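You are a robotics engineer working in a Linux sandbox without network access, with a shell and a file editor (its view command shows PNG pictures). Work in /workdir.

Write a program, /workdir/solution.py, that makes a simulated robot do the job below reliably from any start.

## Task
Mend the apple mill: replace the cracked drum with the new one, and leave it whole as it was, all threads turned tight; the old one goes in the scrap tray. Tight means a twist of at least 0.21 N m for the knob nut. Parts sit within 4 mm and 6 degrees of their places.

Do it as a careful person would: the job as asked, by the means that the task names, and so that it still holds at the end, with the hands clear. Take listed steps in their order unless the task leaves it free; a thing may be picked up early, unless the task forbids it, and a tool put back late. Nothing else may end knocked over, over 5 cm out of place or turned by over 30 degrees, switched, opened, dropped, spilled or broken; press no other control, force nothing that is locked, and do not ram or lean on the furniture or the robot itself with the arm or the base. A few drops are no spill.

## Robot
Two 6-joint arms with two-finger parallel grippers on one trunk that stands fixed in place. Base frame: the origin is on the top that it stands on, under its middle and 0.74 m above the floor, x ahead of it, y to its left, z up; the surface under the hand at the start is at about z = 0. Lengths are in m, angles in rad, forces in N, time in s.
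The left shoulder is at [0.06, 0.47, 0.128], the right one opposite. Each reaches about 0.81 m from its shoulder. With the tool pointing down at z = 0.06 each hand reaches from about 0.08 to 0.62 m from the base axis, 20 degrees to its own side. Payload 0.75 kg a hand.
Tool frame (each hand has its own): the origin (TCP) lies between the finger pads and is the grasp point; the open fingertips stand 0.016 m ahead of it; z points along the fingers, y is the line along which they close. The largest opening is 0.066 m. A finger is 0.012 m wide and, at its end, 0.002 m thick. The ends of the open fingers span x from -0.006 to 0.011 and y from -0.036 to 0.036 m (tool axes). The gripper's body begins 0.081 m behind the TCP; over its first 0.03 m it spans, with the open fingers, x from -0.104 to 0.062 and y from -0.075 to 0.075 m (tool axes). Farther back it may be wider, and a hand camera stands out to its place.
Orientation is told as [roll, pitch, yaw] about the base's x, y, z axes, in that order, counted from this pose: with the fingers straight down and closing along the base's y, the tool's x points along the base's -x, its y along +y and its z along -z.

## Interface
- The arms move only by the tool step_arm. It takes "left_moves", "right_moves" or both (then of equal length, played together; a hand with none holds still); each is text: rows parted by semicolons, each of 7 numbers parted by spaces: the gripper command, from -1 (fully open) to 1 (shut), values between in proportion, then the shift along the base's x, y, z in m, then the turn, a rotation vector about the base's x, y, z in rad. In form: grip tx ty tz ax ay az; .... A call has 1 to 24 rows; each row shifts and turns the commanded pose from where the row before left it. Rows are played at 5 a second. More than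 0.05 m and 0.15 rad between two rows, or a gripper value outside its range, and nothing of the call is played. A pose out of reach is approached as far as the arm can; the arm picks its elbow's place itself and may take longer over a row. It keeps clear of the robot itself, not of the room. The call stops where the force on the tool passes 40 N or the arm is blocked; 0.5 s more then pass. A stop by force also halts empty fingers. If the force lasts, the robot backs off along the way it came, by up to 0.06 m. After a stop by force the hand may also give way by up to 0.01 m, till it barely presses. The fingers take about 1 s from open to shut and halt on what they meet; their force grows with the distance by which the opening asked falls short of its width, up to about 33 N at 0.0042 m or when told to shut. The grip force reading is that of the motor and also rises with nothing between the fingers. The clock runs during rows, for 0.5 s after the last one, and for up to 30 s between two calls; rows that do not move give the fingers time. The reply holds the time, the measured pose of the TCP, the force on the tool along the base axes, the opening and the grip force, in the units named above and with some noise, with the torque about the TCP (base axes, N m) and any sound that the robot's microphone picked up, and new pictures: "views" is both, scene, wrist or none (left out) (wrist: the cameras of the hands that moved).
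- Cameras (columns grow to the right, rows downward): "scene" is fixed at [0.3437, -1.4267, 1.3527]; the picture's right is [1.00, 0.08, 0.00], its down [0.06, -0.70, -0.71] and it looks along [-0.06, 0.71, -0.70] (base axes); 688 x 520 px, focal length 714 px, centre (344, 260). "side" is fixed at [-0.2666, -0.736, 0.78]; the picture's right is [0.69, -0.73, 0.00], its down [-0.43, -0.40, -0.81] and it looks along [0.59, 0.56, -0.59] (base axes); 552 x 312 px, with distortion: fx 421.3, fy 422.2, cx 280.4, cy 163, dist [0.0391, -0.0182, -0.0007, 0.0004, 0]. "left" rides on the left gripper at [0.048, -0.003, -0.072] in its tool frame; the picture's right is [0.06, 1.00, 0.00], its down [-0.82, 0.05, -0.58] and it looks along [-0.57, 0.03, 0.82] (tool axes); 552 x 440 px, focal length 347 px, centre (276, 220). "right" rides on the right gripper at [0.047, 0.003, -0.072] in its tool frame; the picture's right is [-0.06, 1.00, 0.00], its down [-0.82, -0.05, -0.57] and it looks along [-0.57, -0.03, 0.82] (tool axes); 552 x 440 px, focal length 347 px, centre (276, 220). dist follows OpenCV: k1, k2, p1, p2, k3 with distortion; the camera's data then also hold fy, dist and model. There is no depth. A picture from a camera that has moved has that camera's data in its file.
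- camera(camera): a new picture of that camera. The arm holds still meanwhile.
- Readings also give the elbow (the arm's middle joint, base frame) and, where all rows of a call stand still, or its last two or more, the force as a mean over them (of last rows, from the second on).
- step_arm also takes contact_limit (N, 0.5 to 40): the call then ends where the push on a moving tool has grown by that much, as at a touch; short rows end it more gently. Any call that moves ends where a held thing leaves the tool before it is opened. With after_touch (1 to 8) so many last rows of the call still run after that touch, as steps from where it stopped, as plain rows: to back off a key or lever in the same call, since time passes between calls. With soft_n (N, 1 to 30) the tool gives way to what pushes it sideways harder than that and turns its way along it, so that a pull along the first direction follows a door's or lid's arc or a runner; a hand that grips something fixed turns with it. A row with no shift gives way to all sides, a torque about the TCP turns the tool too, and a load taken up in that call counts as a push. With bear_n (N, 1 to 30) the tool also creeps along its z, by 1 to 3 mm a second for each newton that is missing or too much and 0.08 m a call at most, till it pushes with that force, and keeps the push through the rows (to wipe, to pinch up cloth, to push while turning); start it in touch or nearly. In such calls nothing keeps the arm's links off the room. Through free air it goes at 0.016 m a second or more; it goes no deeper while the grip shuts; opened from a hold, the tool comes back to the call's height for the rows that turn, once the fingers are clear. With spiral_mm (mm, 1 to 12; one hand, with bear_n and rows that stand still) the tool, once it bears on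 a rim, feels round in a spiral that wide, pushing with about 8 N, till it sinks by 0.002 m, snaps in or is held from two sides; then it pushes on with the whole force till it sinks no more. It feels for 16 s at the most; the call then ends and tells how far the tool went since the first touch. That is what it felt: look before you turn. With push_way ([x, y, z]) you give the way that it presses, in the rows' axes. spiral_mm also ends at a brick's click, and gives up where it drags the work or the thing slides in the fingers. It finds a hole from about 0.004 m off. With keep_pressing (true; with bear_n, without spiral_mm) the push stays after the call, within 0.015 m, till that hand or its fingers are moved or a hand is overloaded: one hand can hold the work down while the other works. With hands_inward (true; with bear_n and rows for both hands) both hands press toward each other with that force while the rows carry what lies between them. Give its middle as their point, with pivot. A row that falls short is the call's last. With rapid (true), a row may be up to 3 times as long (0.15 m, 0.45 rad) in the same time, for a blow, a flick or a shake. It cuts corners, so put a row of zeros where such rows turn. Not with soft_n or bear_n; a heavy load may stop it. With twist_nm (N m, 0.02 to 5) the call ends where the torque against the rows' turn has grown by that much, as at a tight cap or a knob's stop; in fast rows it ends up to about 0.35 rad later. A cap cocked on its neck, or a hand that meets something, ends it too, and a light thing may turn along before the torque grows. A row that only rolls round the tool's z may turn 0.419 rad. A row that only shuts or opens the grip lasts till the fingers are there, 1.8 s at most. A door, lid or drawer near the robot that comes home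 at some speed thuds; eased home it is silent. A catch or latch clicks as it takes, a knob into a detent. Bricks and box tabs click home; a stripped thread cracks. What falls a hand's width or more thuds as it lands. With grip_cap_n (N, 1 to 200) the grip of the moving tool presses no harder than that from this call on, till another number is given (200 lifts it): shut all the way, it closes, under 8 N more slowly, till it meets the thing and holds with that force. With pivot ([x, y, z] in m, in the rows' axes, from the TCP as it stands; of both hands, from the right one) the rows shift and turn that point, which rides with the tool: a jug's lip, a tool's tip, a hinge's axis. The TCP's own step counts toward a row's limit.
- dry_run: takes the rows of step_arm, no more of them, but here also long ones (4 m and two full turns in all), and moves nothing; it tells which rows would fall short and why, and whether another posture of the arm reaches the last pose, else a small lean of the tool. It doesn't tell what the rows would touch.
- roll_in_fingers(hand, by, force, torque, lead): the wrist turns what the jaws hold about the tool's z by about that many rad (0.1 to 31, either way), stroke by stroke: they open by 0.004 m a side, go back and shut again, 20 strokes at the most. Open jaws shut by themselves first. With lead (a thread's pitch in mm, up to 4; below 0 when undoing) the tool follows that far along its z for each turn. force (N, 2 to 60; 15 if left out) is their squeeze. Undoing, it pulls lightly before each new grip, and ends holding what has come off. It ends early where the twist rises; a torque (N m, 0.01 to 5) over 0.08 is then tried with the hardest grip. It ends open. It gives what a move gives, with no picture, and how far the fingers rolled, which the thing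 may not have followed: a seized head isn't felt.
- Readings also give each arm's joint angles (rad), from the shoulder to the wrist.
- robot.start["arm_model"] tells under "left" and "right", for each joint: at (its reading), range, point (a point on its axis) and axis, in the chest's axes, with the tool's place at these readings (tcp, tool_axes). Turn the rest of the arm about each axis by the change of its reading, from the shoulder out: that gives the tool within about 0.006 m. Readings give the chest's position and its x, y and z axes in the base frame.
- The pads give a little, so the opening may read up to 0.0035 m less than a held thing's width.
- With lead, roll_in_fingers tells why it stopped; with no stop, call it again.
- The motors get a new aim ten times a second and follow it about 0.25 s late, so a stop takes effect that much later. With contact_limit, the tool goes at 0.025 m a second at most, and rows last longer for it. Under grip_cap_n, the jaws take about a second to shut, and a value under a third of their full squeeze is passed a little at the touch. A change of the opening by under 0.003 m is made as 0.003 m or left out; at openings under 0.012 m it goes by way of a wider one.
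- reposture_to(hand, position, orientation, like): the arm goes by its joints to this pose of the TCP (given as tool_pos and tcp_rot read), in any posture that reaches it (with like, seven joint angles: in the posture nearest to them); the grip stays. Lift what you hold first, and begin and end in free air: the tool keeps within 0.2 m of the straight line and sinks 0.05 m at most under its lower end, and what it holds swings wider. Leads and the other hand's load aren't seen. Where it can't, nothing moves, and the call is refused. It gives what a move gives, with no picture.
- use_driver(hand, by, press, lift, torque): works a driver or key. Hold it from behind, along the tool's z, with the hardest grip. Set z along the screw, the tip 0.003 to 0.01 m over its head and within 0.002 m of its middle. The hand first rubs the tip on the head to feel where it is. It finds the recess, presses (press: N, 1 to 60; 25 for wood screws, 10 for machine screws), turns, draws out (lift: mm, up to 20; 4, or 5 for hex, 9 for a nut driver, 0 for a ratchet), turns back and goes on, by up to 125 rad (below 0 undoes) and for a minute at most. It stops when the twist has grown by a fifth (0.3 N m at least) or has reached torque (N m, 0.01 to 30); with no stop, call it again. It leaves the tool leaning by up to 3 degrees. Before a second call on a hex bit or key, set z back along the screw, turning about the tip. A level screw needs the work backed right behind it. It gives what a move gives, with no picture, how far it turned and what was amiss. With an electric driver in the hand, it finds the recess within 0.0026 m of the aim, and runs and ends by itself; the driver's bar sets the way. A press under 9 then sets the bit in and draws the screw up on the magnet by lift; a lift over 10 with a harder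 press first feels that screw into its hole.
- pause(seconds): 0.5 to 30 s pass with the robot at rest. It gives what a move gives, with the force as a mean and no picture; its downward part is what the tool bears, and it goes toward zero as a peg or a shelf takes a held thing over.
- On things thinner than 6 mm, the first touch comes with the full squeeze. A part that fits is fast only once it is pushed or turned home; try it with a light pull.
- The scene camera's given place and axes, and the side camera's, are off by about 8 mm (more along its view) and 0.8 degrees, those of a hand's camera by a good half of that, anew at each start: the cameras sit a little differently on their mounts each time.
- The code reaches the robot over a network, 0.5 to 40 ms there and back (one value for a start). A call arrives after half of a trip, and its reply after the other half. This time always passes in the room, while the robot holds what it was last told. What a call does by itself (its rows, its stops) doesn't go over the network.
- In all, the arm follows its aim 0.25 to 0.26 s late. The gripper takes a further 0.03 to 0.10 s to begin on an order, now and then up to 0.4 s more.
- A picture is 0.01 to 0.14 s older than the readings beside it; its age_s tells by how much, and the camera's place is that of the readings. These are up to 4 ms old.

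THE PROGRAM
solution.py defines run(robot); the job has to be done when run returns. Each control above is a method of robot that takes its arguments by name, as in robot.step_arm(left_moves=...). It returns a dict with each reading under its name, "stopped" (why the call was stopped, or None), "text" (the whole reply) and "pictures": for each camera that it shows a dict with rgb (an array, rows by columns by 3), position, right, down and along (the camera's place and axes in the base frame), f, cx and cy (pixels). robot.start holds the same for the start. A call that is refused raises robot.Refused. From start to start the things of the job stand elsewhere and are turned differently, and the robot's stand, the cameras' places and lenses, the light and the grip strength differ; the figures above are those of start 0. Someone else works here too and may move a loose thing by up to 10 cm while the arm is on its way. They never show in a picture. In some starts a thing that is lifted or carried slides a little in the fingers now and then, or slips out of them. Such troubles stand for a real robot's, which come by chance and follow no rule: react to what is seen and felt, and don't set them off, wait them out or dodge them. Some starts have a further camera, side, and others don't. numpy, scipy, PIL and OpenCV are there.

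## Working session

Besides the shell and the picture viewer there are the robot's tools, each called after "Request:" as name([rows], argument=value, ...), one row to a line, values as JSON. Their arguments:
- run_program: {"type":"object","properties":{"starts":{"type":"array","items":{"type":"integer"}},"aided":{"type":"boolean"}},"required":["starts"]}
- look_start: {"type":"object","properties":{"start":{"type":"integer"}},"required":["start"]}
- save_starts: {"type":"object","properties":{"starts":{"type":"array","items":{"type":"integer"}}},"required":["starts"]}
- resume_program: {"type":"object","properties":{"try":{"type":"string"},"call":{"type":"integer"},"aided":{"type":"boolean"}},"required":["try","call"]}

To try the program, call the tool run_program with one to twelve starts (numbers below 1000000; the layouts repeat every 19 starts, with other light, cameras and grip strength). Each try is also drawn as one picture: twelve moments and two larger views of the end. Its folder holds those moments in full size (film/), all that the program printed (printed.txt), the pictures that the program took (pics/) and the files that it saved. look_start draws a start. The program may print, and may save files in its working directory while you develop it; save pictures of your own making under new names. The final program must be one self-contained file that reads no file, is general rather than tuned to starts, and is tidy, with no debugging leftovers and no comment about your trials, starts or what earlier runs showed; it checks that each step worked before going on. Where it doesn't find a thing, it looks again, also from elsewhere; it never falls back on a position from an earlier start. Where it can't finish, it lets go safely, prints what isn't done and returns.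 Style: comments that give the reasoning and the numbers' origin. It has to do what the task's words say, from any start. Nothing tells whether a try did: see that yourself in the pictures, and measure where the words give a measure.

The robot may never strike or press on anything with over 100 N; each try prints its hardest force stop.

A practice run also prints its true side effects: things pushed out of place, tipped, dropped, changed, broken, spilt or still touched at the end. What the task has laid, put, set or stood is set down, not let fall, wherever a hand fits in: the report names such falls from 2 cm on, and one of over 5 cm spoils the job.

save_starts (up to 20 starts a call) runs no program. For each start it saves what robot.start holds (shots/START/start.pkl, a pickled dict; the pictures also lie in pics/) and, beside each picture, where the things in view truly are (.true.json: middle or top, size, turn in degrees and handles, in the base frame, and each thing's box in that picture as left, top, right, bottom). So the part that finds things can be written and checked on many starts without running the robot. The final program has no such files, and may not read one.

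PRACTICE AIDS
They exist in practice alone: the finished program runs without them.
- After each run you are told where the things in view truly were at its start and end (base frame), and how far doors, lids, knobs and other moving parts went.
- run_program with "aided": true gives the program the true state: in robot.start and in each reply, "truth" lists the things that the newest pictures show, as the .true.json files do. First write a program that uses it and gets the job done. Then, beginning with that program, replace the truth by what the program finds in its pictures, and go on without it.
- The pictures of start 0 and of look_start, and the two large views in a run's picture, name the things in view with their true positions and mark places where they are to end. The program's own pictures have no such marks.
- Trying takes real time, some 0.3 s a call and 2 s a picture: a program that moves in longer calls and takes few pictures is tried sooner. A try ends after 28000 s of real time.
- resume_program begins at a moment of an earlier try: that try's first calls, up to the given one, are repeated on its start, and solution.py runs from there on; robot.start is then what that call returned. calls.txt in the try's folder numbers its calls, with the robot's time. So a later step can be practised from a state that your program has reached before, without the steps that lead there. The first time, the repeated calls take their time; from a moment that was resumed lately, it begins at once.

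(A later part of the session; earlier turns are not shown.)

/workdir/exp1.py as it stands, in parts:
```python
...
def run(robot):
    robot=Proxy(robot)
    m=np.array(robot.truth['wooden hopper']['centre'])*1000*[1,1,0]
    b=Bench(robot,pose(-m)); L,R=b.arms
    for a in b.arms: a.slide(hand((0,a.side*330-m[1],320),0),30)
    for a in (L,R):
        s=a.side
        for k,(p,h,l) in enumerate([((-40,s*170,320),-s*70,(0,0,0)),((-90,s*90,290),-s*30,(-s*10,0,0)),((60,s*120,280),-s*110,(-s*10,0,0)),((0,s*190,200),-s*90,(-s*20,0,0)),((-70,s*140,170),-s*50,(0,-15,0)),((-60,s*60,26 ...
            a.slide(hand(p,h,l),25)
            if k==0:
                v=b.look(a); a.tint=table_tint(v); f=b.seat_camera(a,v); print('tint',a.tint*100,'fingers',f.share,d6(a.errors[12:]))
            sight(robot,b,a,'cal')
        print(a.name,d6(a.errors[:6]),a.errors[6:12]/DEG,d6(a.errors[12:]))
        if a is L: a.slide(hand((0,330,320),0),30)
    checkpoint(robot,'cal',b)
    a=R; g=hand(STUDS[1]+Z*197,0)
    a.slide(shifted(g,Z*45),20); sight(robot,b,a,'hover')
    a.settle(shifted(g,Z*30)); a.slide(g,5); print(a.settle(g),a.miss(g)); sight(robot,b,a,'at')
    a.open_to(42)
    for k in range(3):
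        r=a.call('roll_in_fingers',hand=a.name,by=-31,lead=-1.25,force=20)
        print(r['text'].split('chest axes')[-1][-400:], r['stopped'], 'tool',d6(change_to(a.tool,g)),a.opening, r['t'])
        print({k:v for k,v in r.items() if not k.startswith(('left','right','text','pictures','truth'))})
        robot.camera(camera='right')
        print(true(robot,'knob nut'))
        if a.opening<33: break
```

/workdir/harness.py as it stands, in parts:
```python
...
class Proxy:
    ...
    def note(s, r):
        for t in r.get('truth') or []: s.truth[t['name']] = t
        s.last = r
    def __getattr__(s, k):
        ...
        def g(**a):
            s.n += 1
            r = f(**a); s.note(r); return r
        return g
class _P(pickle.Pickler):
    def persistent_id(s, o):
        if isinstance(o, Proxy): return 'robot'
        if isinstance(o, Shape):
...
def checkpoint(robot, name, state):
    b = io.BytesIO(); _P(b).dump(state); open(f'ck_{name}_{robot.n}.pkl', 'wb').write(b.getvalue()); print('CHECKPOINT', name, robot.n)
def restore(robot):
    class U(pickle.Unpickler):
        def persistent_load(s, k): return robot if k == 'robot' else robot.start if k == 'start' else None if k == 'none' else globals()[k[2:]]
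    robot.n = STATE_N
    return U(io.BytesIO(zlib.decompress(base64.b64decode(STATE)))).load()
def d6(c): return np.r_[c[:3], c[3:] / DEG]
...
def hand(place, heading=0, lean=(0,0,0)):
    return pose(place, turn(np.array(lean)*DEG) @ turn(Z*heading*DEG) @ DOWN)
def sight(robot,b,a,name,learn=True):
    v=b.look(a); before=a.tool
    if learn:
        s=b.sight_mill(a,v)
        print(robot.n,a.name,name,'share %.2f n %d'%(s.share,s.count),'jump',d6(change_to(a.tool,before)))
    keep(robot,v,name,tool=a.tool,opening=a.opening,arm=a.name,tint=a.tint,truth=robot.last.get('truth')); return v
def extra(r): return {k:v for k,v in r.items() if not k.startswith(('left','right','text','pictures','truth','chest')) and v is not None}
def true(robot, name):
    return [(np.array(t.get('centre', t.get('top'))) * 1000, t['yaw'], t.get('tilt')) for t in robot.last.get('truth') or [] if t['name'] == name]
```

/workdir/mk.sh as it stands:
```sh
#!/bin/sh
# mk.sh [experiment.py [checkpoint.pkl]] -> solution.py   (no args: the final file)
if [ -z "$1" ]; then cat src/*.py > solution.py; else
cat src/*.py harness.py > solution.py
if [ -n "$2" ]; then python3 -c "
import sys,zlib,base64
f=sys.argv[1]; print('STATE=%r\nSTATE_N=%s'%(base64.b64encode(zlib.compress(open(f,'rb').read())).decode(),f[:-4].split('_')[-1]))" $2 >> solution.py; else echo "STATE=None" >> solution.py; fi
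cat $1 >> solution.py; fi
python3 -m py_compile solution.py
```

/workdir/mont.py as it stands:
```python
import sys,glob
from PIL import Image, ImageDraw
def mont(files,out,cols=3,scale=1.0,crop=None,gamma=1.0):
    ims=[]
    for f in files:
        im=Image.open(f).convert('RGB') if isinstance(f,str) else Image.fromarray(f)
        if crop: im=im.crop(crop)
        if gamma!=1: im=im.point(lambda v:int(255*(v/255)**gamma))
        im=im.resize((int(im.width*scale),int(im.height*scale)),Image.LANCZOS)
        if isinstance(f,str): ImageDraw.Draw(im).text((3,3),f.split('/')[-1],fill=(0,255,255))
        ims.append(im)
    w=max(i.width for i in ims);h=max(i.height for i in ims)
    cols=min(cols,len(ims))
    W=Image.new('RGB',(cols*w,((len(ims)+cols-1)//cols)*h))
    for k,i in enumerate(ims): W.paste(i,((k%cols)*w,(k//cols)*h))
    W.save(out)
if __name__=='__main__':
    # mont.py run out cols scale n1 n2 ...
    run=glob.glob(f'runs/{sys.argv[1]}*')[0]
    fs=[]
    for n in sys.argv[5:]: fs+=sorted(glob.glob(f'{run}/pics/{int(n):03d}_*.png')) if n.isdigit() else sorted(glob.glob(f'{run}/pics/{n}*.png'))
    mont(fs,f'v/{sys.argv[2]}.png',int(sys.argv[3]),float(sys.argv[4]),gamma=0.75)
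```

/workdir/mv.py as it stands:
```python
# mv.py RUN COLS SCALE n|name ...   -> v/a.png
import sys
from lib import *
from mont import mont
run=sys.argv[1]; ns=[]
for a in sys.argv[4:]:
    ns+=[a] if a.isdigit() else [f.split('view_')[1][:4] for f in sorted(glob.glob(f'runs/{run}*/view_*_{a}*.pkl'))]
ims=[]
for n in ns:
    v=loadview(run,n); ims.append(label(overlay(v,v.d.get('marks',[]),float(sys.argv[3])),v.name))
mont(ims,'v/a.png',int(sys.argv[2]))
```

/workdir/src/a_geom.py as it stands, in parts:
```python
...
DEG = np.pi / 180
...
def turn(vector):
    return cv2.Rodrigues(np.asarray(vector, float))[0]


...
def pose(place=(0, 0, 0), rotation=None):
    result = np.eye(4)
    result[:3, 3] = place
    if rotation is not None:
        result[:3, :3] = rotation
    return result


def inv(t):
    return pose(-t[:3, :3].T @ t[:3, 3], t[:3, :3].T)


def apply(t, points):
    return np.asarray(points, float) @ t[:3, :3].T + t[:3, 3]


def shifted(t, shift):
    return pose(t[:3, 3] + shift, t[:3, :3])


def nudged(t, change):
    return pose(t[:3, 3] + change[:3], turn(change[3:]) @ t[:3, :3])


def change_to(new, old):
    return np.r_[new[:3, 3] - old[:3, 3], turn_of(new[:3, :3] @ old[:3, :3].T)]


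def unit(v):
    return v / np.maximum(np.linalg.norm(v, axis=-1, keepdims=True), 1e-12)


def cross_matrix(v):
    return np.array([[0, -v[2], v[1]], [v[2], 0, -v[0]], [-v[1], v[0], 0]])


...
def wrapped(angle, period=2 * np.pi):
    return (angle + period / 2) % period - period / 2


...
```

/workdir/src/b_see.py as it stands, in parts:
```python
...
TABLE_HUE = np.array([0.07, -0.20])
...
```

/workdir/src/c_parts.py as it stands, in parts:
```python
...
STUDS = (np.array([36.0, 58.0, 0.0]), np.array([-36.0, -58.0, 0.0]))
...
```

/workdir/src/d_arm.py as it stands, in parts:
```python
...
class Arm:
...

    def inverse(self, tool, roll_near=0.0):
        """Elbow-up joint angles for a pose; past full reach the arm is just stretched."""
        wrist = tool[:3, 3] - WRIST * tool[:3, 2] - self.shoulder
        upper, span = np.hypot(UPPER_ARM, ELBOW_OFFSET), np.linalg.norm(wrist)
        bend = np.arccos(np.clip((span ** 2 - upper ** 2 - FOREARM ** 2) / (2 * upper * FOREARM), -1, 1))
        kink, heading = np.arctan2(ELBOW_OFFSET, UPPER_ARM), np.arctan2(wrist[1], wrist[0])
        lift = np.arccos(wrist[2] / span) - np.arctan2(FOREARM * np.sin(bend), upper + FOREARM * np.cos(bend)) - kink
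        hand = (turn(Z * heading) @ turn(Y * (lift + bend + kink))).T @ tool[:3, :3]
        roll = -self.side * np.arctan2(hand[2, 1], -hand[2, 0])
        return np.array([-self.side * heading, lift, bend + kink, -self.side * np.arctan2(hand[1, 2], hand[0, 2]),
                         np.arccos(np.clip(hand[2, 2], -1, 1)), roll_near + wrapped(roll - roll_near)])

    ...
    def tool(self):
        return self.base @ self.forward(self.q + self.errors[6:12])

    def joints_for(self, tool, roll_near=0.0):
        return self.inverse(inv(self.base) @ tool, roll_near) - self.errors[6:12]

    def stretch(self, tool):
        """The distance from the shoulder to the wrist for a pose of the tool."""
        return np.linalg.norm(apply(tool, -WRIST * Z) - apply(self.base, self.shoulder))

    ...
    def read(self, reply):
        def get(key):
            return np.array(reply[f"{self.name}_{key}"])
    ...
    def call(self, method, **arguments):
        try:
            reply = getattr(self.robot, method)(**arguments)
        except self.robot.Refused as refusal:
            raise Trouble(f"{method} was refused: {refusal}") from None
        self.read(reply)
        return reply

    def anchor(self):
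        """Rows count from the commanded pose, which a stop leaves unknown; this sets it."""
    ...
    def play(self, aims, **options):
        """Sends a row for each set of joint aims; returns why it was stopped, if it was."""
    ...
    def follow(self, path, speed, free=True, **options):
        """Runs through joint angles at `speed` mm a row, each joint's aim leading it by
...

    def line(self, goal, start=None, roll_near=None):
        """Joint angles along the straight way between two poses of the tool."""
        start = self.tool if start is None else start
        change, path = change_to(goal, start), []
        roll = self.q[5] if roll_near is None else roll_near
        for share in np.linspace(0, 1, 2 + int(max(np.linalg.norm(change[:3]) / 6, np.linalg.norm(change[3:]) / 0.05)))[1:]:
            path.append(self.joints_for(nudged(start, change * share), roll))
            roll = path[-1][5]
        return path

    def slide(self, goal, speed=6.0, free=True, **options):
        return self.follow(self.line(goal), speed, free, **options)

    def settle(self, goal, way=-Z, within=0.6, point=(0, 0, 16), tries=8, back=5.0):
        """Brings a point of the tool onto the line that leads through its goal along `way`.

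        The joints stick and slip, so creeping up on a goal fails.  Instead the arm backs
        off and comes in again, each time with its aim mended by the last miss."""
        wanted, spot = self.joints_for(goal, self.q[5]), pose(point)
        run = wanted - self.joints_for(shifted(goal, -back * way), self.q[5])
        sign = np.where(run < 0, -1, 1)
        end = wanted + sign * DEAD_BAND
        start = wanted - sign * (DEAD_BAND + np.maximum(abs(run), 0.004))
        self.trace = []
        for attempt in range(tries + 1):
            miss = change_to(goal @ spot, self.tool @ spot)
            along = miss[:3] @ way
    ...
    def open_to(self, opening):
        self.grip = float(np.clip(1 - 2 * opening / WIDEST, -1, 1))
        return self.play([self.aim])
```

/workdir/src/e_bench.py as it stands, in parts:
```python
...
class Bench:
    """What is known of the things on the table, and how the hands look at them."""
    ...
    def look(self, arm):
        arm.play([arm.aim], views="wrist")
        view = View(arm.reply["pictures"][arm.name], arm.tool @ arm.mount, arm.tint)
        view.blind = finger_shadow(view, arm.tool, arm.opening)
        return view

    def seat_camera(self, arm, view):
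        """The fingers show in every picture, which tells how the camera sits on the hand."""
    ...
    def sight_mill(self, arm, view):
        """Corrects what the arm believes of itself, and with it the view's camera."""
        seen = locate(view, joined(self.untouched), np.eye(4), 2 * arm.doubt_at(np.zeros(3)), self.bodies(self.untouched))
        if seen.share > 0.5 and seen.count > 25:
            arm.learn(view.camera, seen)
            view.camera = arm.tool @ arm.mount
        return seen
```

```bash
cd /workdir
cat >> harness.py <<'E'
def table_tint(view):
    c=view.colour[~view.blind]; c=c[(c[:,2]>4.4)&(abs(c[:,0]-.07)<.15)&(abs(c[:,1]+.2)<.2)]
    return np.median(c[:,:2],0)-TABLE_HUE
def leaned(a,g,limit=585):
    out=unit(np.cross(Z,g[:3,3]-apply(a.base,a.shoulder)))
    for k in range(60):
        t=pose(g[:3,3],turn(-out*k*DEG)@g[:3,:3])
        if a.stretch(t)<limit and a.joints_for(t)[4]<2.1: return t
def calib(robot):
    m=np.array(robot.truth['wooden hopper']['centre'])*1000*[1,1,0]
    b=Bench(robot,pose(-m)); L,R=b.arms; b.m=m
    for a in b.arms: a.anchor(); a.slide(hand((0,a.side*330-m[1],320),0),30)
    for a in (L,R):
        s=a.side
        for k,(p,h,l) in enumerate([((-40,s*170,320),-s*70,(0,0,0)),((-90,s*90,290),-s*30,(-s*10,0,0)),((60,s*120,280),-s*110,(-s*10,0,0)),((0,s*190,200),-s*90,(-s*20,0,0)),((-70,s*140,170),-s*50,(0,-15,0))]):
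            a.slide(leaned(a,hand(p,h,l)),25)
            if k==0:
                v=b.look(a); a.tint=table_tint(v); f=b.seat_camera(a,v)
            v=b.look(a); b.sight_mill(a,v)
        print(a.name,d6(a.errors[:6]),a.errors[6:12]/DEG,d6(a.errors[12:]))
        a.slide(shifted(a.tool,Z*120),30); a.slide(hand((0,s*330-m[1],320),0),30)
    return b
def up_over(a,g,h):
    t=a.tool
    if t[2,3]<h: a.slide(leaned(a,shifted(t,Z*(h-t[2,3]))),12)
    a.slide(leaned(a,shifted(g,Z*(h-g[2,3]))),20)
def unscrew(robot,b,a,k):
    nut=b.nuts[k]; g=hand(STUDS[k]+Z*197,0)
    def rolled(g,q6):
        q=a.joints_for(g); return g@pose((0,0,0),turn(-a.side*Z*(q6-q[5])))
    start=-2.7*a.side
    up_over(a,g,235); sight(robot,b,a,'hover')
    a.follow([np.r_[a.q[:5],start]],60); a.slide(rolled(g,start),5); a.open_to(46)
    for i in range(12):
        n0=robot.n; ok=a.settle(rolled(g,start),within=1.2,tries=3,back=3)
        a.open_to(0); w=a.opening; t0=a.torque[2]; z0=a.tool[2,3]
        q0=a.joints_for(g); g=shifted(g,Z*1.25*5.4/2/np.pi); d=a.joints_for(g)-q0; d[5]=-2*start
        n=14; aim0=a.aim
        st=a.play([a.aim+d*(j+1)/n for j in range(n)]); t1=a.torque[2]; z1=a.tool[2,3]; keepaim=a.aim
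        a.slide(shifted(a.tool,Z*5),4,free=False); rise=a.tool[2,3]-z1
        print(i,'calls',robot.n-n0,a.trace,'w %.1f %.1f'%(w,a.opening),'tq',t0,t1,'z %.1f %.1f rise %.1f'%(z0,z1,rise),a.force,st)
        if rise>2: break
        a.play([keepaim]); a.open_to(42)
        a.play([a.aim-np.r_[0,0,0,0,0,d[5]*(j+1)/14] for j in range(14)])
    a.slide(shifted(a.tool,Z*8),4); sight(robot,b,a,'free',False); print(true(robot,'knob nut'),d6(change_to(a.tool,g)))
    return g[2,3]-197
def lower(robot,a,g,over=4):
    a.slide(shifted(g,Z*12),8); a.settle(shifted(g,Z*8),within=1.5); a.slide(shifted(g,-Z*over),2,free=False)
    print('lower',d6(change_to(a.tool,g)),a.force,extra(a.reply))
E
cat > exp2.py <<'E'
def run(robot):
    robot=Proxy(robot); b=calib(robot); L,R=b.arms
    checkpoint(robot,'cal',b)
    for a,k,spot in ((R,1,(-150,-170)),(L,0,(130,110))):
        unscrew(robot,b,a,k)
        t=a.tool; a.slide(leaned(a,shifted(t,Z*6+Y*a.side*25)),4)
        g=hand((*spot,71),0); up_over(a,g,230); sight(robot,b,a,'nutinhand',False)
        lower(robot,a,g); a.slide(shifted(a.tool,Z*.5),2,free=False); a.open_to(45); a.open_to(66); sight(robot,b,a,'nutdown',False); print(true(robot,'knob nut'))
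        a.slide(shifted(g,Z*50),8); sight(robot,b,a,'nutdown',False); print(true(robot,'knob nut'))
        b.nuts[k].pose=pose((*spot,0))
        up_over(a,hand(STUDS[k]+(0,a.side*20,170),-a.side*90),230); a.slide(leaned(a,hand(STUDS[k]+(0,a.side*30,170),-a.side*90,(-a.side*15,0,0))),10); sight(robot,b,a,'stud')
        up_over(a,hand((0,a.side*330-b.m[1],320),0),300)
    checkpoint(robot,'nuts',b)
E
./mk.sh exp2.py
```

```text
(no output)
```

Request:
run_program(starts=[8], aided=true)

```text
start 8: the program crashed; ended at 172 s after 96 calls; force stops 0; side effects: mill nut is still touched; picture: runs/012_start8/film.png
truly, at the start (base frame, m): new drum middle [0.064, 0.144, 0.024], turned -124.0 degrees; spacer ring middle [0.255, -0.133, 0.089], turned 90.0 degrees; handwheel middle [0.255, -0.164, 0.09], turned 90.0 degrees; bearing cap middle [0.255, -0.002, 0.104], turned -90.0 degrees; bearing cap middle [0.255, -0.118, 0.104], turned -90.0 degrees; wooden hopper middle [0.255, -0.06, 0.146], turned -90.0 degrees; knob nut middle [0.291, -0.002, 0.166], turned -90.0 degrees; knob nut middle [0.219, -0.118, 0.166], turned -90.0 degrees; cracked drum middle [0.255, -0.077, 0.09], turned -90.0 degrees; scrap tray inside top [0.43, 0.2, 0.004], turned -90.0 degrees; drum stand middle [0.27, 0.19, 0.018], turned -90.0 degrees; leaflet middle [0.495, -0.257, 0.133], turned -95.0 degrees; scrap tray middle [0.43, 0.2, 0.013], turned -90.0 degrees; slotted block middle [0.23, -0.322, 0.009], turned -90.0 degrees
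truly, at the end (base frame, m): new drum middle [0.064, 0.144, 0.024], turned -124.0 degrees; handwheel middle [0.255, -0.164, 0.09], turned 90.0 degrees; bearing cap middle [0.255, -0.002, 0.104], turned -90.0 degrees; bearing cap middle [0.255, -0.118, 0.104], turned -90.0 degrees; wooden hopper middle [0.255, -0.06, 0.146], turned -90.0 degrees; knob nut middle [0.291, -0.002, 0.166], turned -90.0 degrees; knob nut middle [0.199, -0.157, 0.201], turned -115.0 degrees; cracked drum middle [0.255, -0.077, 0.09], turned -90.0 degrees; scrap tray inside top [0.43, 0.2, 0.004], turned -90.0 degrees; slotted block middle [0.23, -0.322, 0.009], turned -90.0 degrees; leaflet middle [0.495, -0.257, 0.133], turned -95.0 degrees; drum stand middle [0.27, 0.19, 0.018], turned -90.0 degrees; scrap tray middle [0.43, 0.2, 0.013], turned -90.0 degrees
4 -0.3  2.4  0.4  0.2  0.2]
CHECKPOINT cal 30
32 right hover share 0.75 n 316 jump [ 0.  -0.2 -0.3  0.   0.   0. ]
0 calls 4 ['1.5/0.0/0.4', '0.2/0.3/0.3'] w 31.5 31.5 tq -0.06 -0.07 z 195.5 196.3 rise 0.2 [ -0.9  -2.6 -13.8] None
1 calls 4 ['1.7/-2.1/0.9', '0.6/1.1/0.2'] w 31.3 31.1 tq 0.03 -0.06 z 198.6 199.6 rise 0.1 [ -0.7  -3.4 -14.2] None
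2 calls 4 ['0.9/-1.5/0.4', '0.5/-0.7/0.2'] w 30.2 30.4 tq -0.01 -0.03 z 198.3 199.4 rise 0.2 [ -1.   -3.2 -14.6] None
3 calls 4 ['1.4/-2.3/0.6', '0.7/0.8/0.1'] w 29.5 29.5 tq 0.01 -0.01 z 200.5 201.5 rise 0.0 [ -1.3  -3.2 -12.9] None
4 calls 4 ['1.5/-2.8/1.1', '0.4/0.7/0.2'] w 29.9 29.9 tq -0.04 -0.02 z 201.0 201.9 rise 0.2 [ 1.8  2.6 -9.5] None
5 calls 4 ['1.4/-2.3/0.7', '0.5/0.1/0.1'] w 30.6 30.4 tq -0.01 -0.04 z 201.4 202.2 rise 0.1 [ -0.7  -1.6 -13. ] None
6 calls 4 ['1.6/-3.1/1.3', '0.3/0.9/0.2'] w 31.1 31.1 tq 0.02 -0.06 z 202.7 203.6 rise 0.1 [ -0.5  -2.5 -13.5] None
7 calls 4 ['1.2/-4.0/1.0', '0.4/0.6/0.2'] w 31.5 31.5 tq 0.0 -0.01 z 204.6 204.7 rise 3.2 [-1.4 -4.6 -3.8] None
[(array([291.,  -2., 166.]), -90.0, 0), (array([ 218., -120.,  183.]), -137.0, 1)] [  -1.4   -2.7    8.3   -1.3   -0.7 -138.8]
Traceback (most recent call last):
  File "solution.py", line 913, in run
    lower(robot,a,g); a.slide(shifted(a.tool,Z*.5),2,free=False); a.open_to(45); a.open_to(66); sight(robot,b,a,'nutdown',False); print(true(robot,'knob nut'))
    ~~~~~^^^^^^^^^^^
  File "solution.py", line 903, in lower
    a.slide(shifted(g,Z*12),8); a.settle(shifted(g,Z*8),within=1.5); a.slide(shifted(g,-Z*over),2,free=False)
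    ~~~~~~~^^^^^^^^^^^^^^^^^^^
  File "solution.py", line 696, in slide
    return self.follow(self.line(goal), speed, free, **options)
           ~~~~~~~~~~~^^^^^^^^^^^^^^^^^^^^^^^^^^^^^^^^^^^^^^^^^
  File "solution.py", line 678, in follow
    stopped = self.play(aims, **options)
  File "solution.py", line 650, in play
    stopped = self.call("step_arm", **{f"{self.name}_moves": "; ".join(rows)}, **options)["stopped"]
              ~~~~~~~~~^^^^^^^^^^^^^^^^^^^^^^^^^^^^^^^^^^^^^^^^^^^^^^^^^^^^^^^^^^^^^^^^^^
  File "solution.py", line 629, in call
    raise Trouble(f"{method} was refused: {refusal}") from None
<run_path>.Trouble: step_arm was refused: row 1 steps farther than a row can; nothing moved
```

```bash
cd /workdir && python3 - <<'E'
s=open('harness.py').read()
s=s.replace('''            r = f(**a); s.note(r); return r''','''            r = f(**a); s.note(r)
            odd = [l for l in r['text'].split('\\n') if l and not l.startswith(('t:', 'left_', 'right_', 'chest', 'truth'))]
            if k != 'camera' and (odd or r['stopped']): print('   [%d %s]' % (s.n, k), r['stopped'], ' | '.join(odd)[:300])
            return r''')
open('harness.py','w').write(s)
E
./mk.sh exp2.py; tail -6 runs/012_start8/calls.txt; python3 mv.py 012 3 0.8 hover free nutinhand
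```

```text
90 165.5 s step_arm
91 167.4 s step_arm
92 168.7 s step_arm
93 170.5 s step_arm
94 171.3 s step_arm
95 172.0 s step_arm
```

Request:
run_program(starts=[8], aided=true)

```text
start 8: the program crashed; ended at 173 s after 97 calls; force stops 0; side effects: mill nut is still touched; picture: runs/013_start8/film.png
truly, at the start (base frame, m): new drum middle [0.064, 0.144, 0.024], turned -124.0 degrees; spacer ring middle [0.255, -0.133, 0.089], turned 90.0 degrees; handwheel middle [0.255, -0.164, 0.09], turned 90.0 degrees; bearing cap middle [0.255, -0.002, 0.104], turned -90.0 degrees; bearing cap middle [0.255, -0.118, 0.104], turned -90.0 degrees; wooden hopper middle [0.255, -0.06, 0.146], turned -90.0 degrees; knob nut middle [0.291, -0.002, 0.166], turned -90.0 degrees; knob nut middle [0.219, -0.118, 0.166], turned -90.0 degrees; cracked drum middle [0.255, -0.077, 0.09], turned -90.0 degrees; scrap tray inside top [0.43, 0.2, 0.004], turned -90.0 degrees; drum stand middle [0.27, 0.19, 0.018], turned -90.0 degrees; leaflet middle [0.495, -0.257, 0.133], turned -95.0 degrees; scrap tray middle [0.43, 0.2, 0.013], turned -90.0 degrees; slotted block middle [0.23, -0.322, 0.009], turned -90.0 degrees
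truly, at the end (base frame, m): new drum middle [0.064, 0.144, 0.024], turned -124.0 degrees; handwheel middle [0.255, -0.164, 0.09], turned 90.0 degrees; bearing cap middle [0.255, -0.002, 0.104], turned -90.0 degrees; bearing cap middle [0.255, -0.118, 0.104], turned -90.0 degrees; wooden hopper middle [0.255, -0.06, 0.146], turned -90.0 degrees; knob nut middle [0.291, -0.002, 0.166], turned -90.0 degrees; knob nut middle [0.197, -0.157, 0.201], turned -118.0 degrees; cracked drum middle [0.255, -0.077, 0.09], turned -90.0 degrees; scrap tray inside top [0.43, 0.2, 0.004], turned -90.0 degrees; slotted block middle [0.23, -0.322, 0.009], turned -90.0 degrees; leaflet middle [0.495, -0.257, 0.133], turned -95.0 degrees; drum stand middle [0.27, 0.19, 0.018], turned -90.0 degrees; scrap tray middle [0.43, 0.2, 0.013], turned -90.0 degrees
 the tool's z of: [5.76, -0.349]
7 calls 4 ['0.9/-3.5/0.8', '0.6/0.0/0.3'] w 31.7 31.7 tq 0.05 -0.01 z 204.1 204.1 rise 3.7 [-2.6 -5.2 -3.5] None
   [90 step_arm] None right joints allow a turn about the tool's z of: [5.76, -0.349]
   [91 step_arm] None right joints allow a turn about the tool's z of: [5.76, -0.349]
[(array([291.,  -2., 166.]), -90.0, 0), (array([ 218., -119.,  185.]), -140.0, 1)] [  -1.1   -1.5   10.    -0.8   -0.8 -139.2]
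   [92 step_arm] None right joints allow a turn about the tool's z of: [5.76, -0.175]
   [93 step_arm] None right joints allow a turn about the tool's z of: [5.76, -0.175]
   [94 step_arm] None right hand out of reach, approached as far as the arm can: row 7 (row 7: joint 6 at its end (1 is at the shoulder); short by 0.004 m and 0.07 rad) | right joints allow a turn about the tool's z of: [6.109, 0.0]
   [95 step_arm] None right hand out of reach, approached as far as the arm can: row 1 (row 1: joint 6 at its end (1 is at the shoulder); short by 0.004 m and 0.07 rad) | right joints allow a turn about the tool's z of: [6.109, 0.0]
   [96 step_arm] None right joints allow a turn about the tool's z of: [6.109, 0.0]
Traceback (most recent call last):
  File "solution.py", line 916, in run
    lower(robot,a,g); a.slide(shifted(a.tool,Z*.5),2,free=False); a.open_to(45); a.open_to(66); sight(robot,b,a,'nutdown',False); print(true(robot,'knob nut'))
    ~~~~~^^^^^^^^^^^
  File "solution.py", line 906, in lower
    a.slide(shifted(g,Z*12),8); a.settle(shifted(g,Z*8),within=1.5); a.slide(shifted(g,-Z*over),2,free=False)
    ~~~~~~~^^^^^^^^^^^^^^^^^^^
  File "solution.py", line 696, in slide
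    return self.follow(self.line(goal), speed, free, **options)
           ~~~~~~~~~~~^^^^^^^^^^^^^^^^^^^^^^^^^^^^^^^^^^^^^^^^^
  File "solution.py", line 678, in follow
    stopped = self.play(aims, **options)
  File "solution.py", line 650, in play
    stopped = self.call("step_arm", **{f"{self.name}_moves": "; ".join(rows)}, **options)["stopped"]
              ~~~~~~~~~^^^^^^^^^^^^^^^^^^^^^^^^^^^^^^^^^^^^^^^^^^^^^^^^^^^^^^^^^^^^^^^^^^
  File "solution.py", line 629, in call
    raise Trouble(f"{method} was refused: {refusal}") from None
<run_path>.Trouble: step_arm was refused: row 1 steps farther than a row can; nothing moved
```

View /workdir/v/a.png

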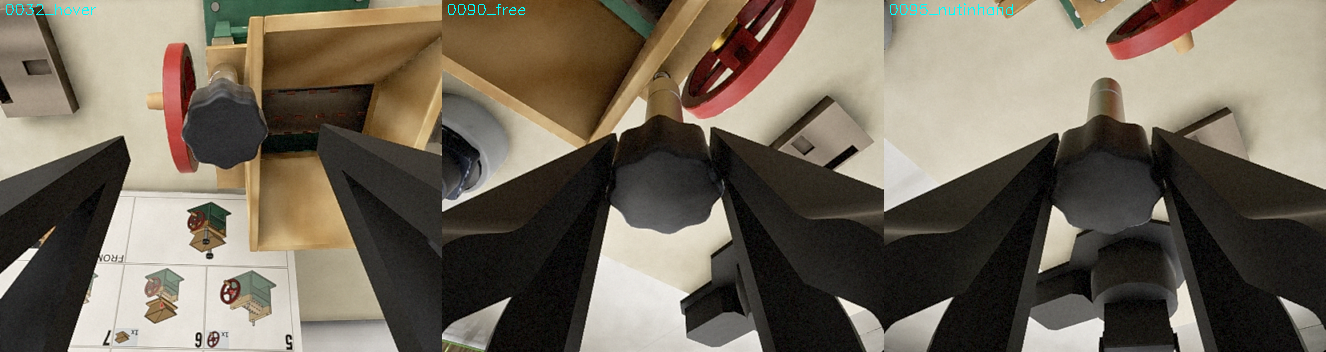

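```bash
cd /workdir && python3 - <<'E'
s=open('src/d_arm.py').read()
i=s.index('    def line(self'); j=s.index('    def slide(self')
s=s[:i]+'''    def line(self, goal, start=None):
        """Joint angles along the straight way between two poses; the wrist rolls evenly."""
        start = self.tool if start is None else start
        change = np.r_[goal[:3, 3] - start[:3, 3], swing(start[:3, 2], goal[:3, 2])]
        rolls = self.joints_for(start)[5], self.joints_for(goal)[5]
        steps = max(np.linalg.norm(change[:3]) / 6, np.linalg.norm(change[3:]) / 0.05, abs(rolls[1] - rolls[0]) / 0.1)
        return [np.r_[self.joints_for(nudged(start, change * share))[:5], np.interp(share, (0, 1), rolls)]
                for share in np.linspace(0, 1, 2 + int(steps))[1:]]

'''+s[j:]
s=s.replace("def inverse(self, tool, roll_near=0.0):","def inverse(self, tool):").replace("roll_near + wrapped(roll - roll_near)])","roll])")
s=s.replace('''    def joints_for(self, tool, roll_near=0.0):
        return self.inverse(inv(self.base) @ tool, roll_near) - self.errors[6:12]''','''    def joints_for(self, tool):
        return wrapped(self.inverse(inv(self.base) @ tool) - self.errors[6:12])''')
s=s.replace(", self.q[5])",")")
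s=s.replace('''            stopped = self.call("step_arm", **{f"{self.name}_moves": "; ".join(rows)}, **options)["stopped"]
''','''            reply = self.call("step_arm", **{f"{self.name}_moves": "; ".join(rows)}, **options)
            stopped = reply["stopped"] or ("out of reach" if "out of reach" in reply["text"] else None)
''')
open('src/d_arm.py','w').write(s)
s=open('src/a_geom.py').read()
s=s.replace('''def cross_matrix(v):''','''def swing(a, b):
    """The smallest turn that takes one unit vector to another."""
    return unit(np.cross(a, b)) * np.arctan2(np.linalg.norm(np.cross(a, b)), a @ b)


def cross_matrix(v):''')
open('src/a_geom.py','w').write(s)
s=open('harness.py').read()
s=s.replace("'chest', 'truth'))]","'chest', 'truth')) and 'joints allow' not in l]")
open('harness.py','w').write(s)
E
sed -i 's/b=calib(robot); L,R=b.arms/b=restore(robot) if STATE else calib(robot); L,R=b.arms/' exp2.py; ./mk.sh exp2.py runs/013_start8/ck_cal_30.pkl
```

```text
(no output)
```

Request:
resume_program(try="013_start8", call=30, aided=true)

```text
start 8: the program ran to its end; ended at 387 s after 167 calls; force stops 0; side effects: none; picture: runs/014_start8/film.png
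truly, at the start (base frame, m): new drum middle [0.064, 0.144, 0.024], turned -124.0 degrees; spacer ring middle [0.255, -0.133, 0.089], turned 90.0 degrees; handwheel middle [0.255, -0.164, 0.09], turned 90.0 degrees; bearing cap middle [0.255, -0.002, 0.104], turned -90.0 degrees; bearing cap middle [0.255, -0.118, 0.104], turned -90.0 degrees; wooden hopper middle [0.255, -0.06, 0.146], turned -90.0 degrees; knob nut middle [0.291, -0.002, 0.166], turned -90.0 degrees; knob nut middle [0.219, -0.118, 0.166], turned -90.0 degrees; cracked drum middle [0.255, -0.077, 0.09], turned -90.0 degrees; scrap tray inside top [0.43, 0.2, 0.004], turned -90.0 degrees; drum stand middle [0.27, 0.19, 0.018], turned -90.0 degrees; leaflet middle [0.495, -0.257, 0.133], turned -95.0 degrees; scrap tray middle [0.43, 0.2, 0.013], turned -90.0 degrees; slotted block middle [0.23, -0.322, 0.009], turned -90.0 degrees
truly, at the end (base frame, m): new drum middle [0.064, 0.144, 0.024], turned -124.0 degrees; spacer ring middle [0.255, -0.133, 0.089], turned 90.0 degrees; handwheel middle [0.255, -0.164, 0.09], turned 90.0 degrees; bearing cap middle [0.255, -0.002, 0.104], turned -90.0 degrees; bearing cap middle [0.255, -0.118, 0.104], turned -90.0 degrees; wooden hopper middle [0.255, -0.06, 0.146], turned -90.0 degrees; knob nut middle [0.385, 0.05, 0.04], turned 134.0 degrees; knob nut middle [0.103, -0.23, 0.04], turned -4.0 degrees; cracked drum middle [0.255, -0.077, 0.09], turned -90.0 degrees; scrap tray inside top [0.43, 0.2, 0.004], turned -90.0 degrees; slotted block middle [0.23, -0.322, 0.009], turned -90.0 degrees; drum stand middle [0.27, 0.19, 0.018], turned -90.0 degrees; leaflet middle [0.495, -0.257, 0.133], turned -95.0 degrees; scrap tray middle [0.43, 0.2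, 0.013], turned -90.0 degrees
/0.7', '0.7/-0.4/0.1'] w 29.5 29.5 tq -0.05 0.0 z 199.6 200.7 rise 0.2 [ -1.7  -3.1 -14.9] None
4 calls 4 ['1.4/-1.8/0.6', '0.8/1.0/0.1'] w 30.4 30.2 tq 0.0 -0.03 z 200.5 201.3 rise 0.2 [  1.4   1.6 -12.2] None
5 calls 4 ['0.5/-2.9/0.8', '0.4/0.3/0.2'] w 31.1 31.1 tq -0.02 -0.04 z 202.0 202.8 rise 0.1 [ -0.9  -2.3 -13. ] None
6 calls 4 ['1.3/-3.6/1.0', '0.3/0.6/0.2'] w 31.5 31.5 tq 0.0 -0.04 z 203.2 204.0 rise 0.2 [ -1.8  -3.2 -11.6] None
7 calls 4 ['0.7/-2.1/1.0', '0.3/-0.2/0.2'] w 31.5 31.5 tq -0.06 -0.02 z 204.2 204.3 rise 4.7 [-2.  -5.  -4.7] None
[(array([291.,  -2., 166.]), -90.0, 0), (array([ 218., -120.,  185.]), -142.0, 1)] [  -0.9   -2.4   10.7   -1.    -0.8 -139. ]
lower [-1.1  0.5 -0.3  0.3  0.2 -0.3] [-0.5 -1.7 20.9] {'t': 187.5}
[(array([291.,  -2., 166.]), -90.0, 0), (array([ 103., -230.,   40.]), -4.0, 0)]
[(array([291.,  -2., 166.]), -90.0, 0), (array([ 103., -230.,   40.]), -4.0, 0)]
108 right stud share 0.82 n 361 jump [-0.2  0.4 -0.1  0.1  0.   0.2]
112 left hover share 0.84 n 244 jump [ 0.4  0.5 -0.6 -0.2 -0.2 -0.1]
0 calls 6 ['0.0/-2.1/0.3', '1.1/-1.6/0.4', '1.0/-3.3/0.3', '0.7/-0.9/0.2'] w 31.3 31.3 tq -0.03 -0.07 z 196.2 196.8 rise 0.1 [-5.8 12.7 -8. ] None
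1 calls 3 ['0.9/-0.8/0.2'] w 30.8 30.1 tq 0.03 -0.05 z 200.1 200.9 rise 0.1 [-5.9 12.  -7.7] None
2 calls 6 ['1.2/2.9/0.3', '0.6/4.3/0.2', '0.5/-2.5/0.2', '0.4/-1.0/0.1'] w 29.5 29.5 tq 0.02 0.0 z 199.2 200.4 rise 0.1 [-6.7 12.  -7.5] None
3 calls 6 ['1.1/3.3/0.3', '0.7/3.1/0.3', '0.6/-2.5/0.2', '0.7/2.9/0.2'] w 30.1 30.1 tq -0.05 -0.03 z 203.2 204.3 rise -0.0 [-6.7 12.9 -6. ] None
4 calls 6 ['0.6/2.9/0.2', '0.4/-1.8/0.3', '0.4/-1.9/0.3', '0.5/0.3/0.2'] w 31.0 30.2 tq -0.05 0.0 z 202.0 203.4 rise -0.0 [-6.3 12.9 -8.8] None
5 calls 4 ['0.5/2.2/0.6', '0.5/1.4/0.3'] w 31.3 31.1 tq 0.04 -0.06 z 203.4 205.0 rise -0.0 [-7.  12.8 -8. ] None
6 calls 4 ['0.5/2.2/0.5', '0.9/0.4/0.1'] w 31.3 31.3 tq 0.05 -0.01 z 203.6 204.7 rise -0.0 [-6.8 14.  -8.5] None
7 calls 4 ['0.5/3.0/0.4', '0.7/-0.4/0.2'] w 31.7 31.7 tq 0.08 -0.03 z 205.2 211.1 rise 6.7 [-5.6 11.5 -5.5] None
[(array([289.,   0., 197.]), -137.0, 0), (array([ 103., -230.,   40.]), -4.0, 0)] [-1.9  2.6 22.6 -0.6  0.2 88.9]
lower [ 1.1 -0.1  0.8 -0.1 -0.1  0.1] [ 1.  -1.8 10.9] {'t': 360.8}
[(array([385.,  50.,  40.]), 134.0, 0), (array([ 103., -230.,   40.]), -4.0, 0)]
[(array([385.,  50.,  40.]), 134.0, 0), (array([ 103., -230.,   40.]), -4.0, 0)]
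195 left stud share 0.82 n 523 jump [-0.8 -0.1  0.3  0.1  0.1  0.1]
CHECKPOINT nuts 197
```

```bash
cd /workdir && python3 mv.py 014 4 0.8 free nutdown stud
```

```text
(no output)
```

View /workdir/v/a.png

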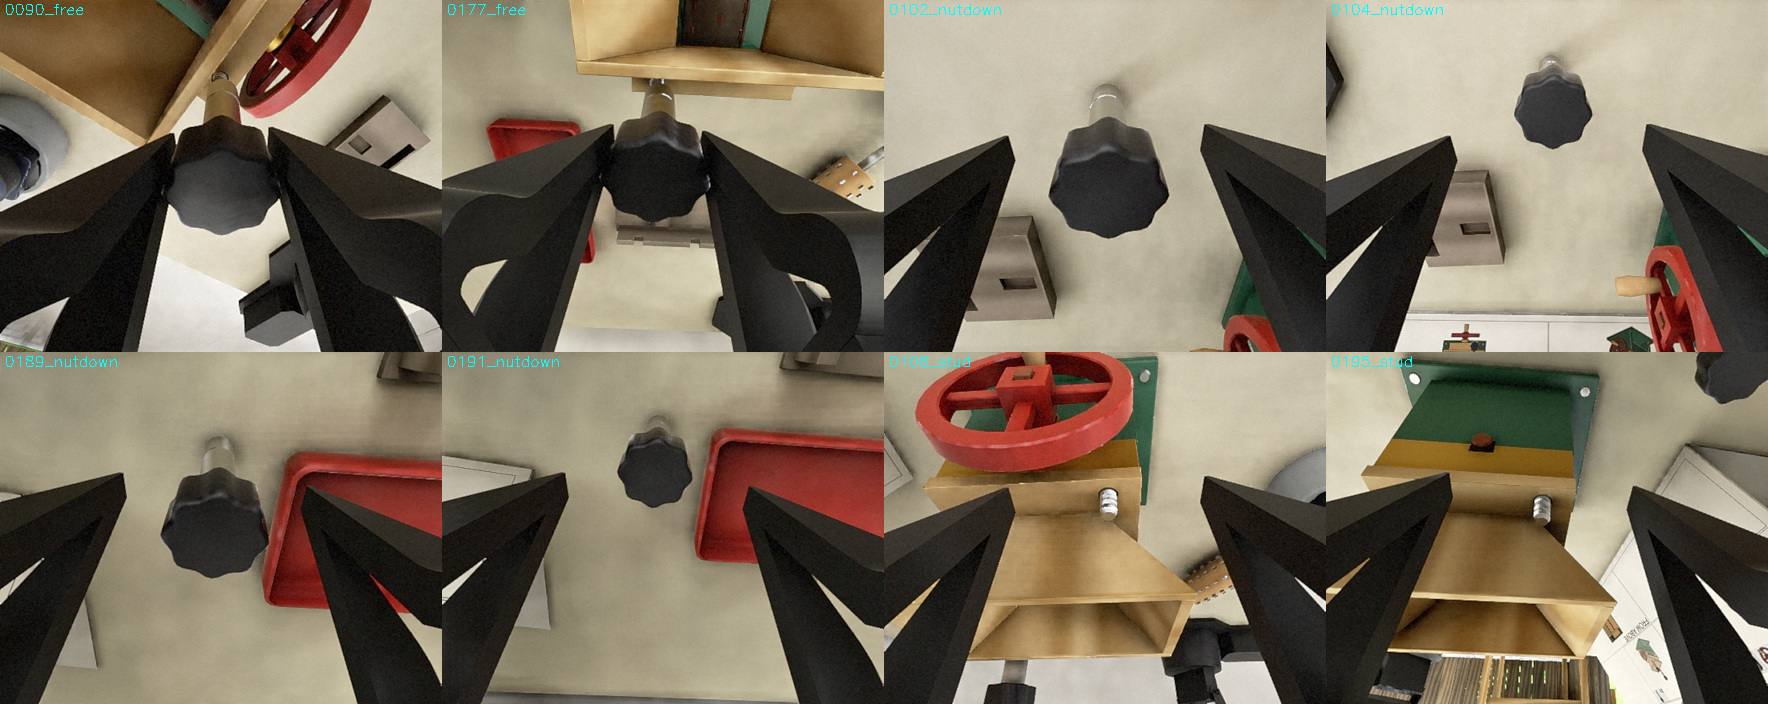

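```bash
cd /workdir && cat >> harness.py <<'E'
def take(robot,b,a,g,opening,name,h=None,way=-Z):
    up_over(a,shifted(g,-way*35),h or g[2,3]+45); a.open_to(opening); a.slide(leaned(a,shifted(g,-way*35),592),8); sight(robot,b,a,name+'_hover')
    a.slide(g,5); a.settle(g,way,0.6); sight(robot,b,a,name+'_at',False); a.open_to(0); print(name,a.trace,'width',a.opening,a.squeeze,d6(change_to(a.tool,g)))
def away(b,a): up_over(a,hand((0,a.side*330-b.m[1],300),0),300)
def tr(robot,name): return [(t['centre'],t['yaw'],t['tilt']) for t in robot.last.get('truth') or [] if t['name']==name]
E
cat > exp4.py <<'E'
def run(robot):
    robot=Proxy(robot); b=restore(robot); L,R=b.arms
    g=hand((0,42.85,166),180-1e-3 if 0 else -179); 
    g=hand((0,42.85,166),0)
    take(robot,b,L,g,26,'hop',230)
    b.untouched.remove(b.hopper)
    for dz in (8,20,30):
        L.slide(shifted(g,Z*dz),3); sight(robot,b,L,'hop_up',False); print(dz,d6(change_to(L.tool,g)),L.force,L.torque,L.opening,tr(robot,'wooden hopper'))
    R.slide(hand((0,-170,230),90,(20,0,0)),25); R.slide(hand((0,-130,170),90,(25,0,0)),10); sight(robot,b,R,'hop_seen',False); away(b,R)
    p=hand((0,450,48),0); up_over(L,p,200); lower(robot,L,p); L.open_to(26); L.slide(shifted(p,Z*60),8);L.open_to(66); sight(robot,b,L,'hop_down',False); print(tr(robot,'wooden hopper'))
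    b.hopper.pose=pose((0,407,0))
    up_over(L,hand((0,470,130),-90),130); sight(robot,b,L,'hop_down',False)
    up_over(L,hand((20,80,170),-90),200);L.slide(hand((20,80,150),-90,(-15,0,0)),10); sight(robot,b,L,'caps')
    L.slide(hand((-10,58,160),0),15); sight(robot,b,L,'caps')
    L.slide(hand((10,40,180),-150),15); sight(robot,b,L,'caps')
    away(b,L)
    checkpoint(robot,'hopper',b)
E
./mk.sh exp4.py runs/014_start8/ck_nuts_197.pkl
```

```text
(no output)
```

Request:
resume_program(try="014_start8", call=197, aided=true)

```text
start 8: the program ran to its end; ended at 501 s after 48 calls; force stops 0; side effects: none; picture: runs/015_start8/film.png
truly, at the start (base frame, m): new drum middle [0.064, 0.144, 0.024], turned -124.0 degrees; spacer ring middle [0.255, -0.133, 0.089], turned 90.0 degrees; handwheel middle [0.255, -0.164, 0.09], turned 90.0 degrees; bearing cap middle [0.255, -0.002, 0.104], turned -90.0 degrees; bearing cap middle [0.255, -0.118, 0.104], turned -90.0 degrees; wooden hopper middle [0.255, -0.06, 0.146], turned -90.0 degrees; knob nut middle [0.291, -0.002, 0.166], turned -90.0 degrees; knob nut middle [0.219, -0.118, 0.166], turned -90.0 degrees; cracked drum middle [0.255, -0.077, 0.09], turned -90.0 degrees; scrap tray inside top [0.43, 0.2, 0.004], turned -90.0 degrees; drum stand middle [0.27, 0.19, 0.018], turned -90.0 degrees; leaflet middle [0.495, -0.257, 0.133], turned -95.0 degrees; scrap tray middle [0.43, 0.2, 0.013], turned -90.0 degrees; slotted block middle [0.23, -0.322, 0.009], turned -90.0 degrees
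truly, at the end (base frame, m): new drum middle [0.064, 0.144, 0.024], turned -124.0 degrees; spacer ring middle [0.255, -0.133, 0.089], turned 90.0 degrees; handwheel middle [0.255, -0.164, 0.09], turned 90.0 degrees; bearing cap middle [0.255, -0.002, 0.104], turned -90.0 degrees; bearing cap middle [0.255, -0.118, 0.104], turned -90.0 degrees; wooden hopper middle [0.256, 0.347, 0.028], turned -90.0 degrees; knob nut middle [0.385, 0.05, 0.04], turned 134.0 degrees; knob nut middle [0.103, -0.23, 0.04], turned -4.0 degrees; cracked drum middle [0.255, -0.077, 0.09], turned -90.0 degrees; scrap tray inside top [0.43, 0.2, 0.004], turned -90.0 degrees; slotted block middle [0.23, -0.322, 0.009], turned -90.0 degrees; drum stand middle [0.27, 0.19, 0.018], turned -90.0 degrees; leaflet middle [0.495, -0.257, 0.133], turned -95.0 degrees; scrap tray middle [0.43, 0.2, 0.013], turned -90.0 degrees
201 left hop_hover share 0.75 n 341 jump [ 0.8 -0.  -0.3 -0.1  0.1 -0.1]
hop ['0.8/-4.0/0.2', '0.2/1.8/0.2', '0.5/-2.5/0.1', '0.6/1.9/0.2', '0.6/2.6/0.3', '0.4/-0.7/0.3'] width 5.2 29.9 [-0.2  0.3  0.4 -0.2 -0.2 -0.1]
8 [-0.9  0.5  5.6  0.2  0.2 -0. ] [-4.  11.  -6.1] [-0.2 -0.1  0. ] 5.2 [([0.254, -0.059, 0.151], -90.0, 0)]
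20 [ 0.4  0.6 19.8  0.4  0.3  0. ] [-4.9 13.1 -5.8] [-0.1 -0.1  0.1] 5.2 [([0.256, -0.059, 0.165], -90.0, 1)]
30 [ 0.9  0.  30.6  0.1 -0.3 -0.1] [-5.2 14.  -6.5] [-0.2 -0.  -0. ] 5.2 [([0.256, -0.06, 0.176], -90.0, 0)]
lower [ 0.9 -0.6  0.4  0.2  0.1 -0.2] [-6.7  3.1 27.3] {'t': 446.7}
[([0.256, 0.347, 0.028], -90.0, 0)]
236 left caps share 0.79 n 491 jump [-0.8 -0.1  0.4  0.  -0.1  0.2]
239 left caps share 0.82 n 223 jump [ 0.8  0.2 -2.4  0.2 -0.2  0. ]
242 left caps share 0.75 n 369 jump [-1.5 -0.1  1.9 -0.2 -0.1  0. ]
CHECKPOINT hopper 245
```

```bash
cd /workdir && python3 mv.py 015 4 0.8 hop caps
```

```text
(no output)
```

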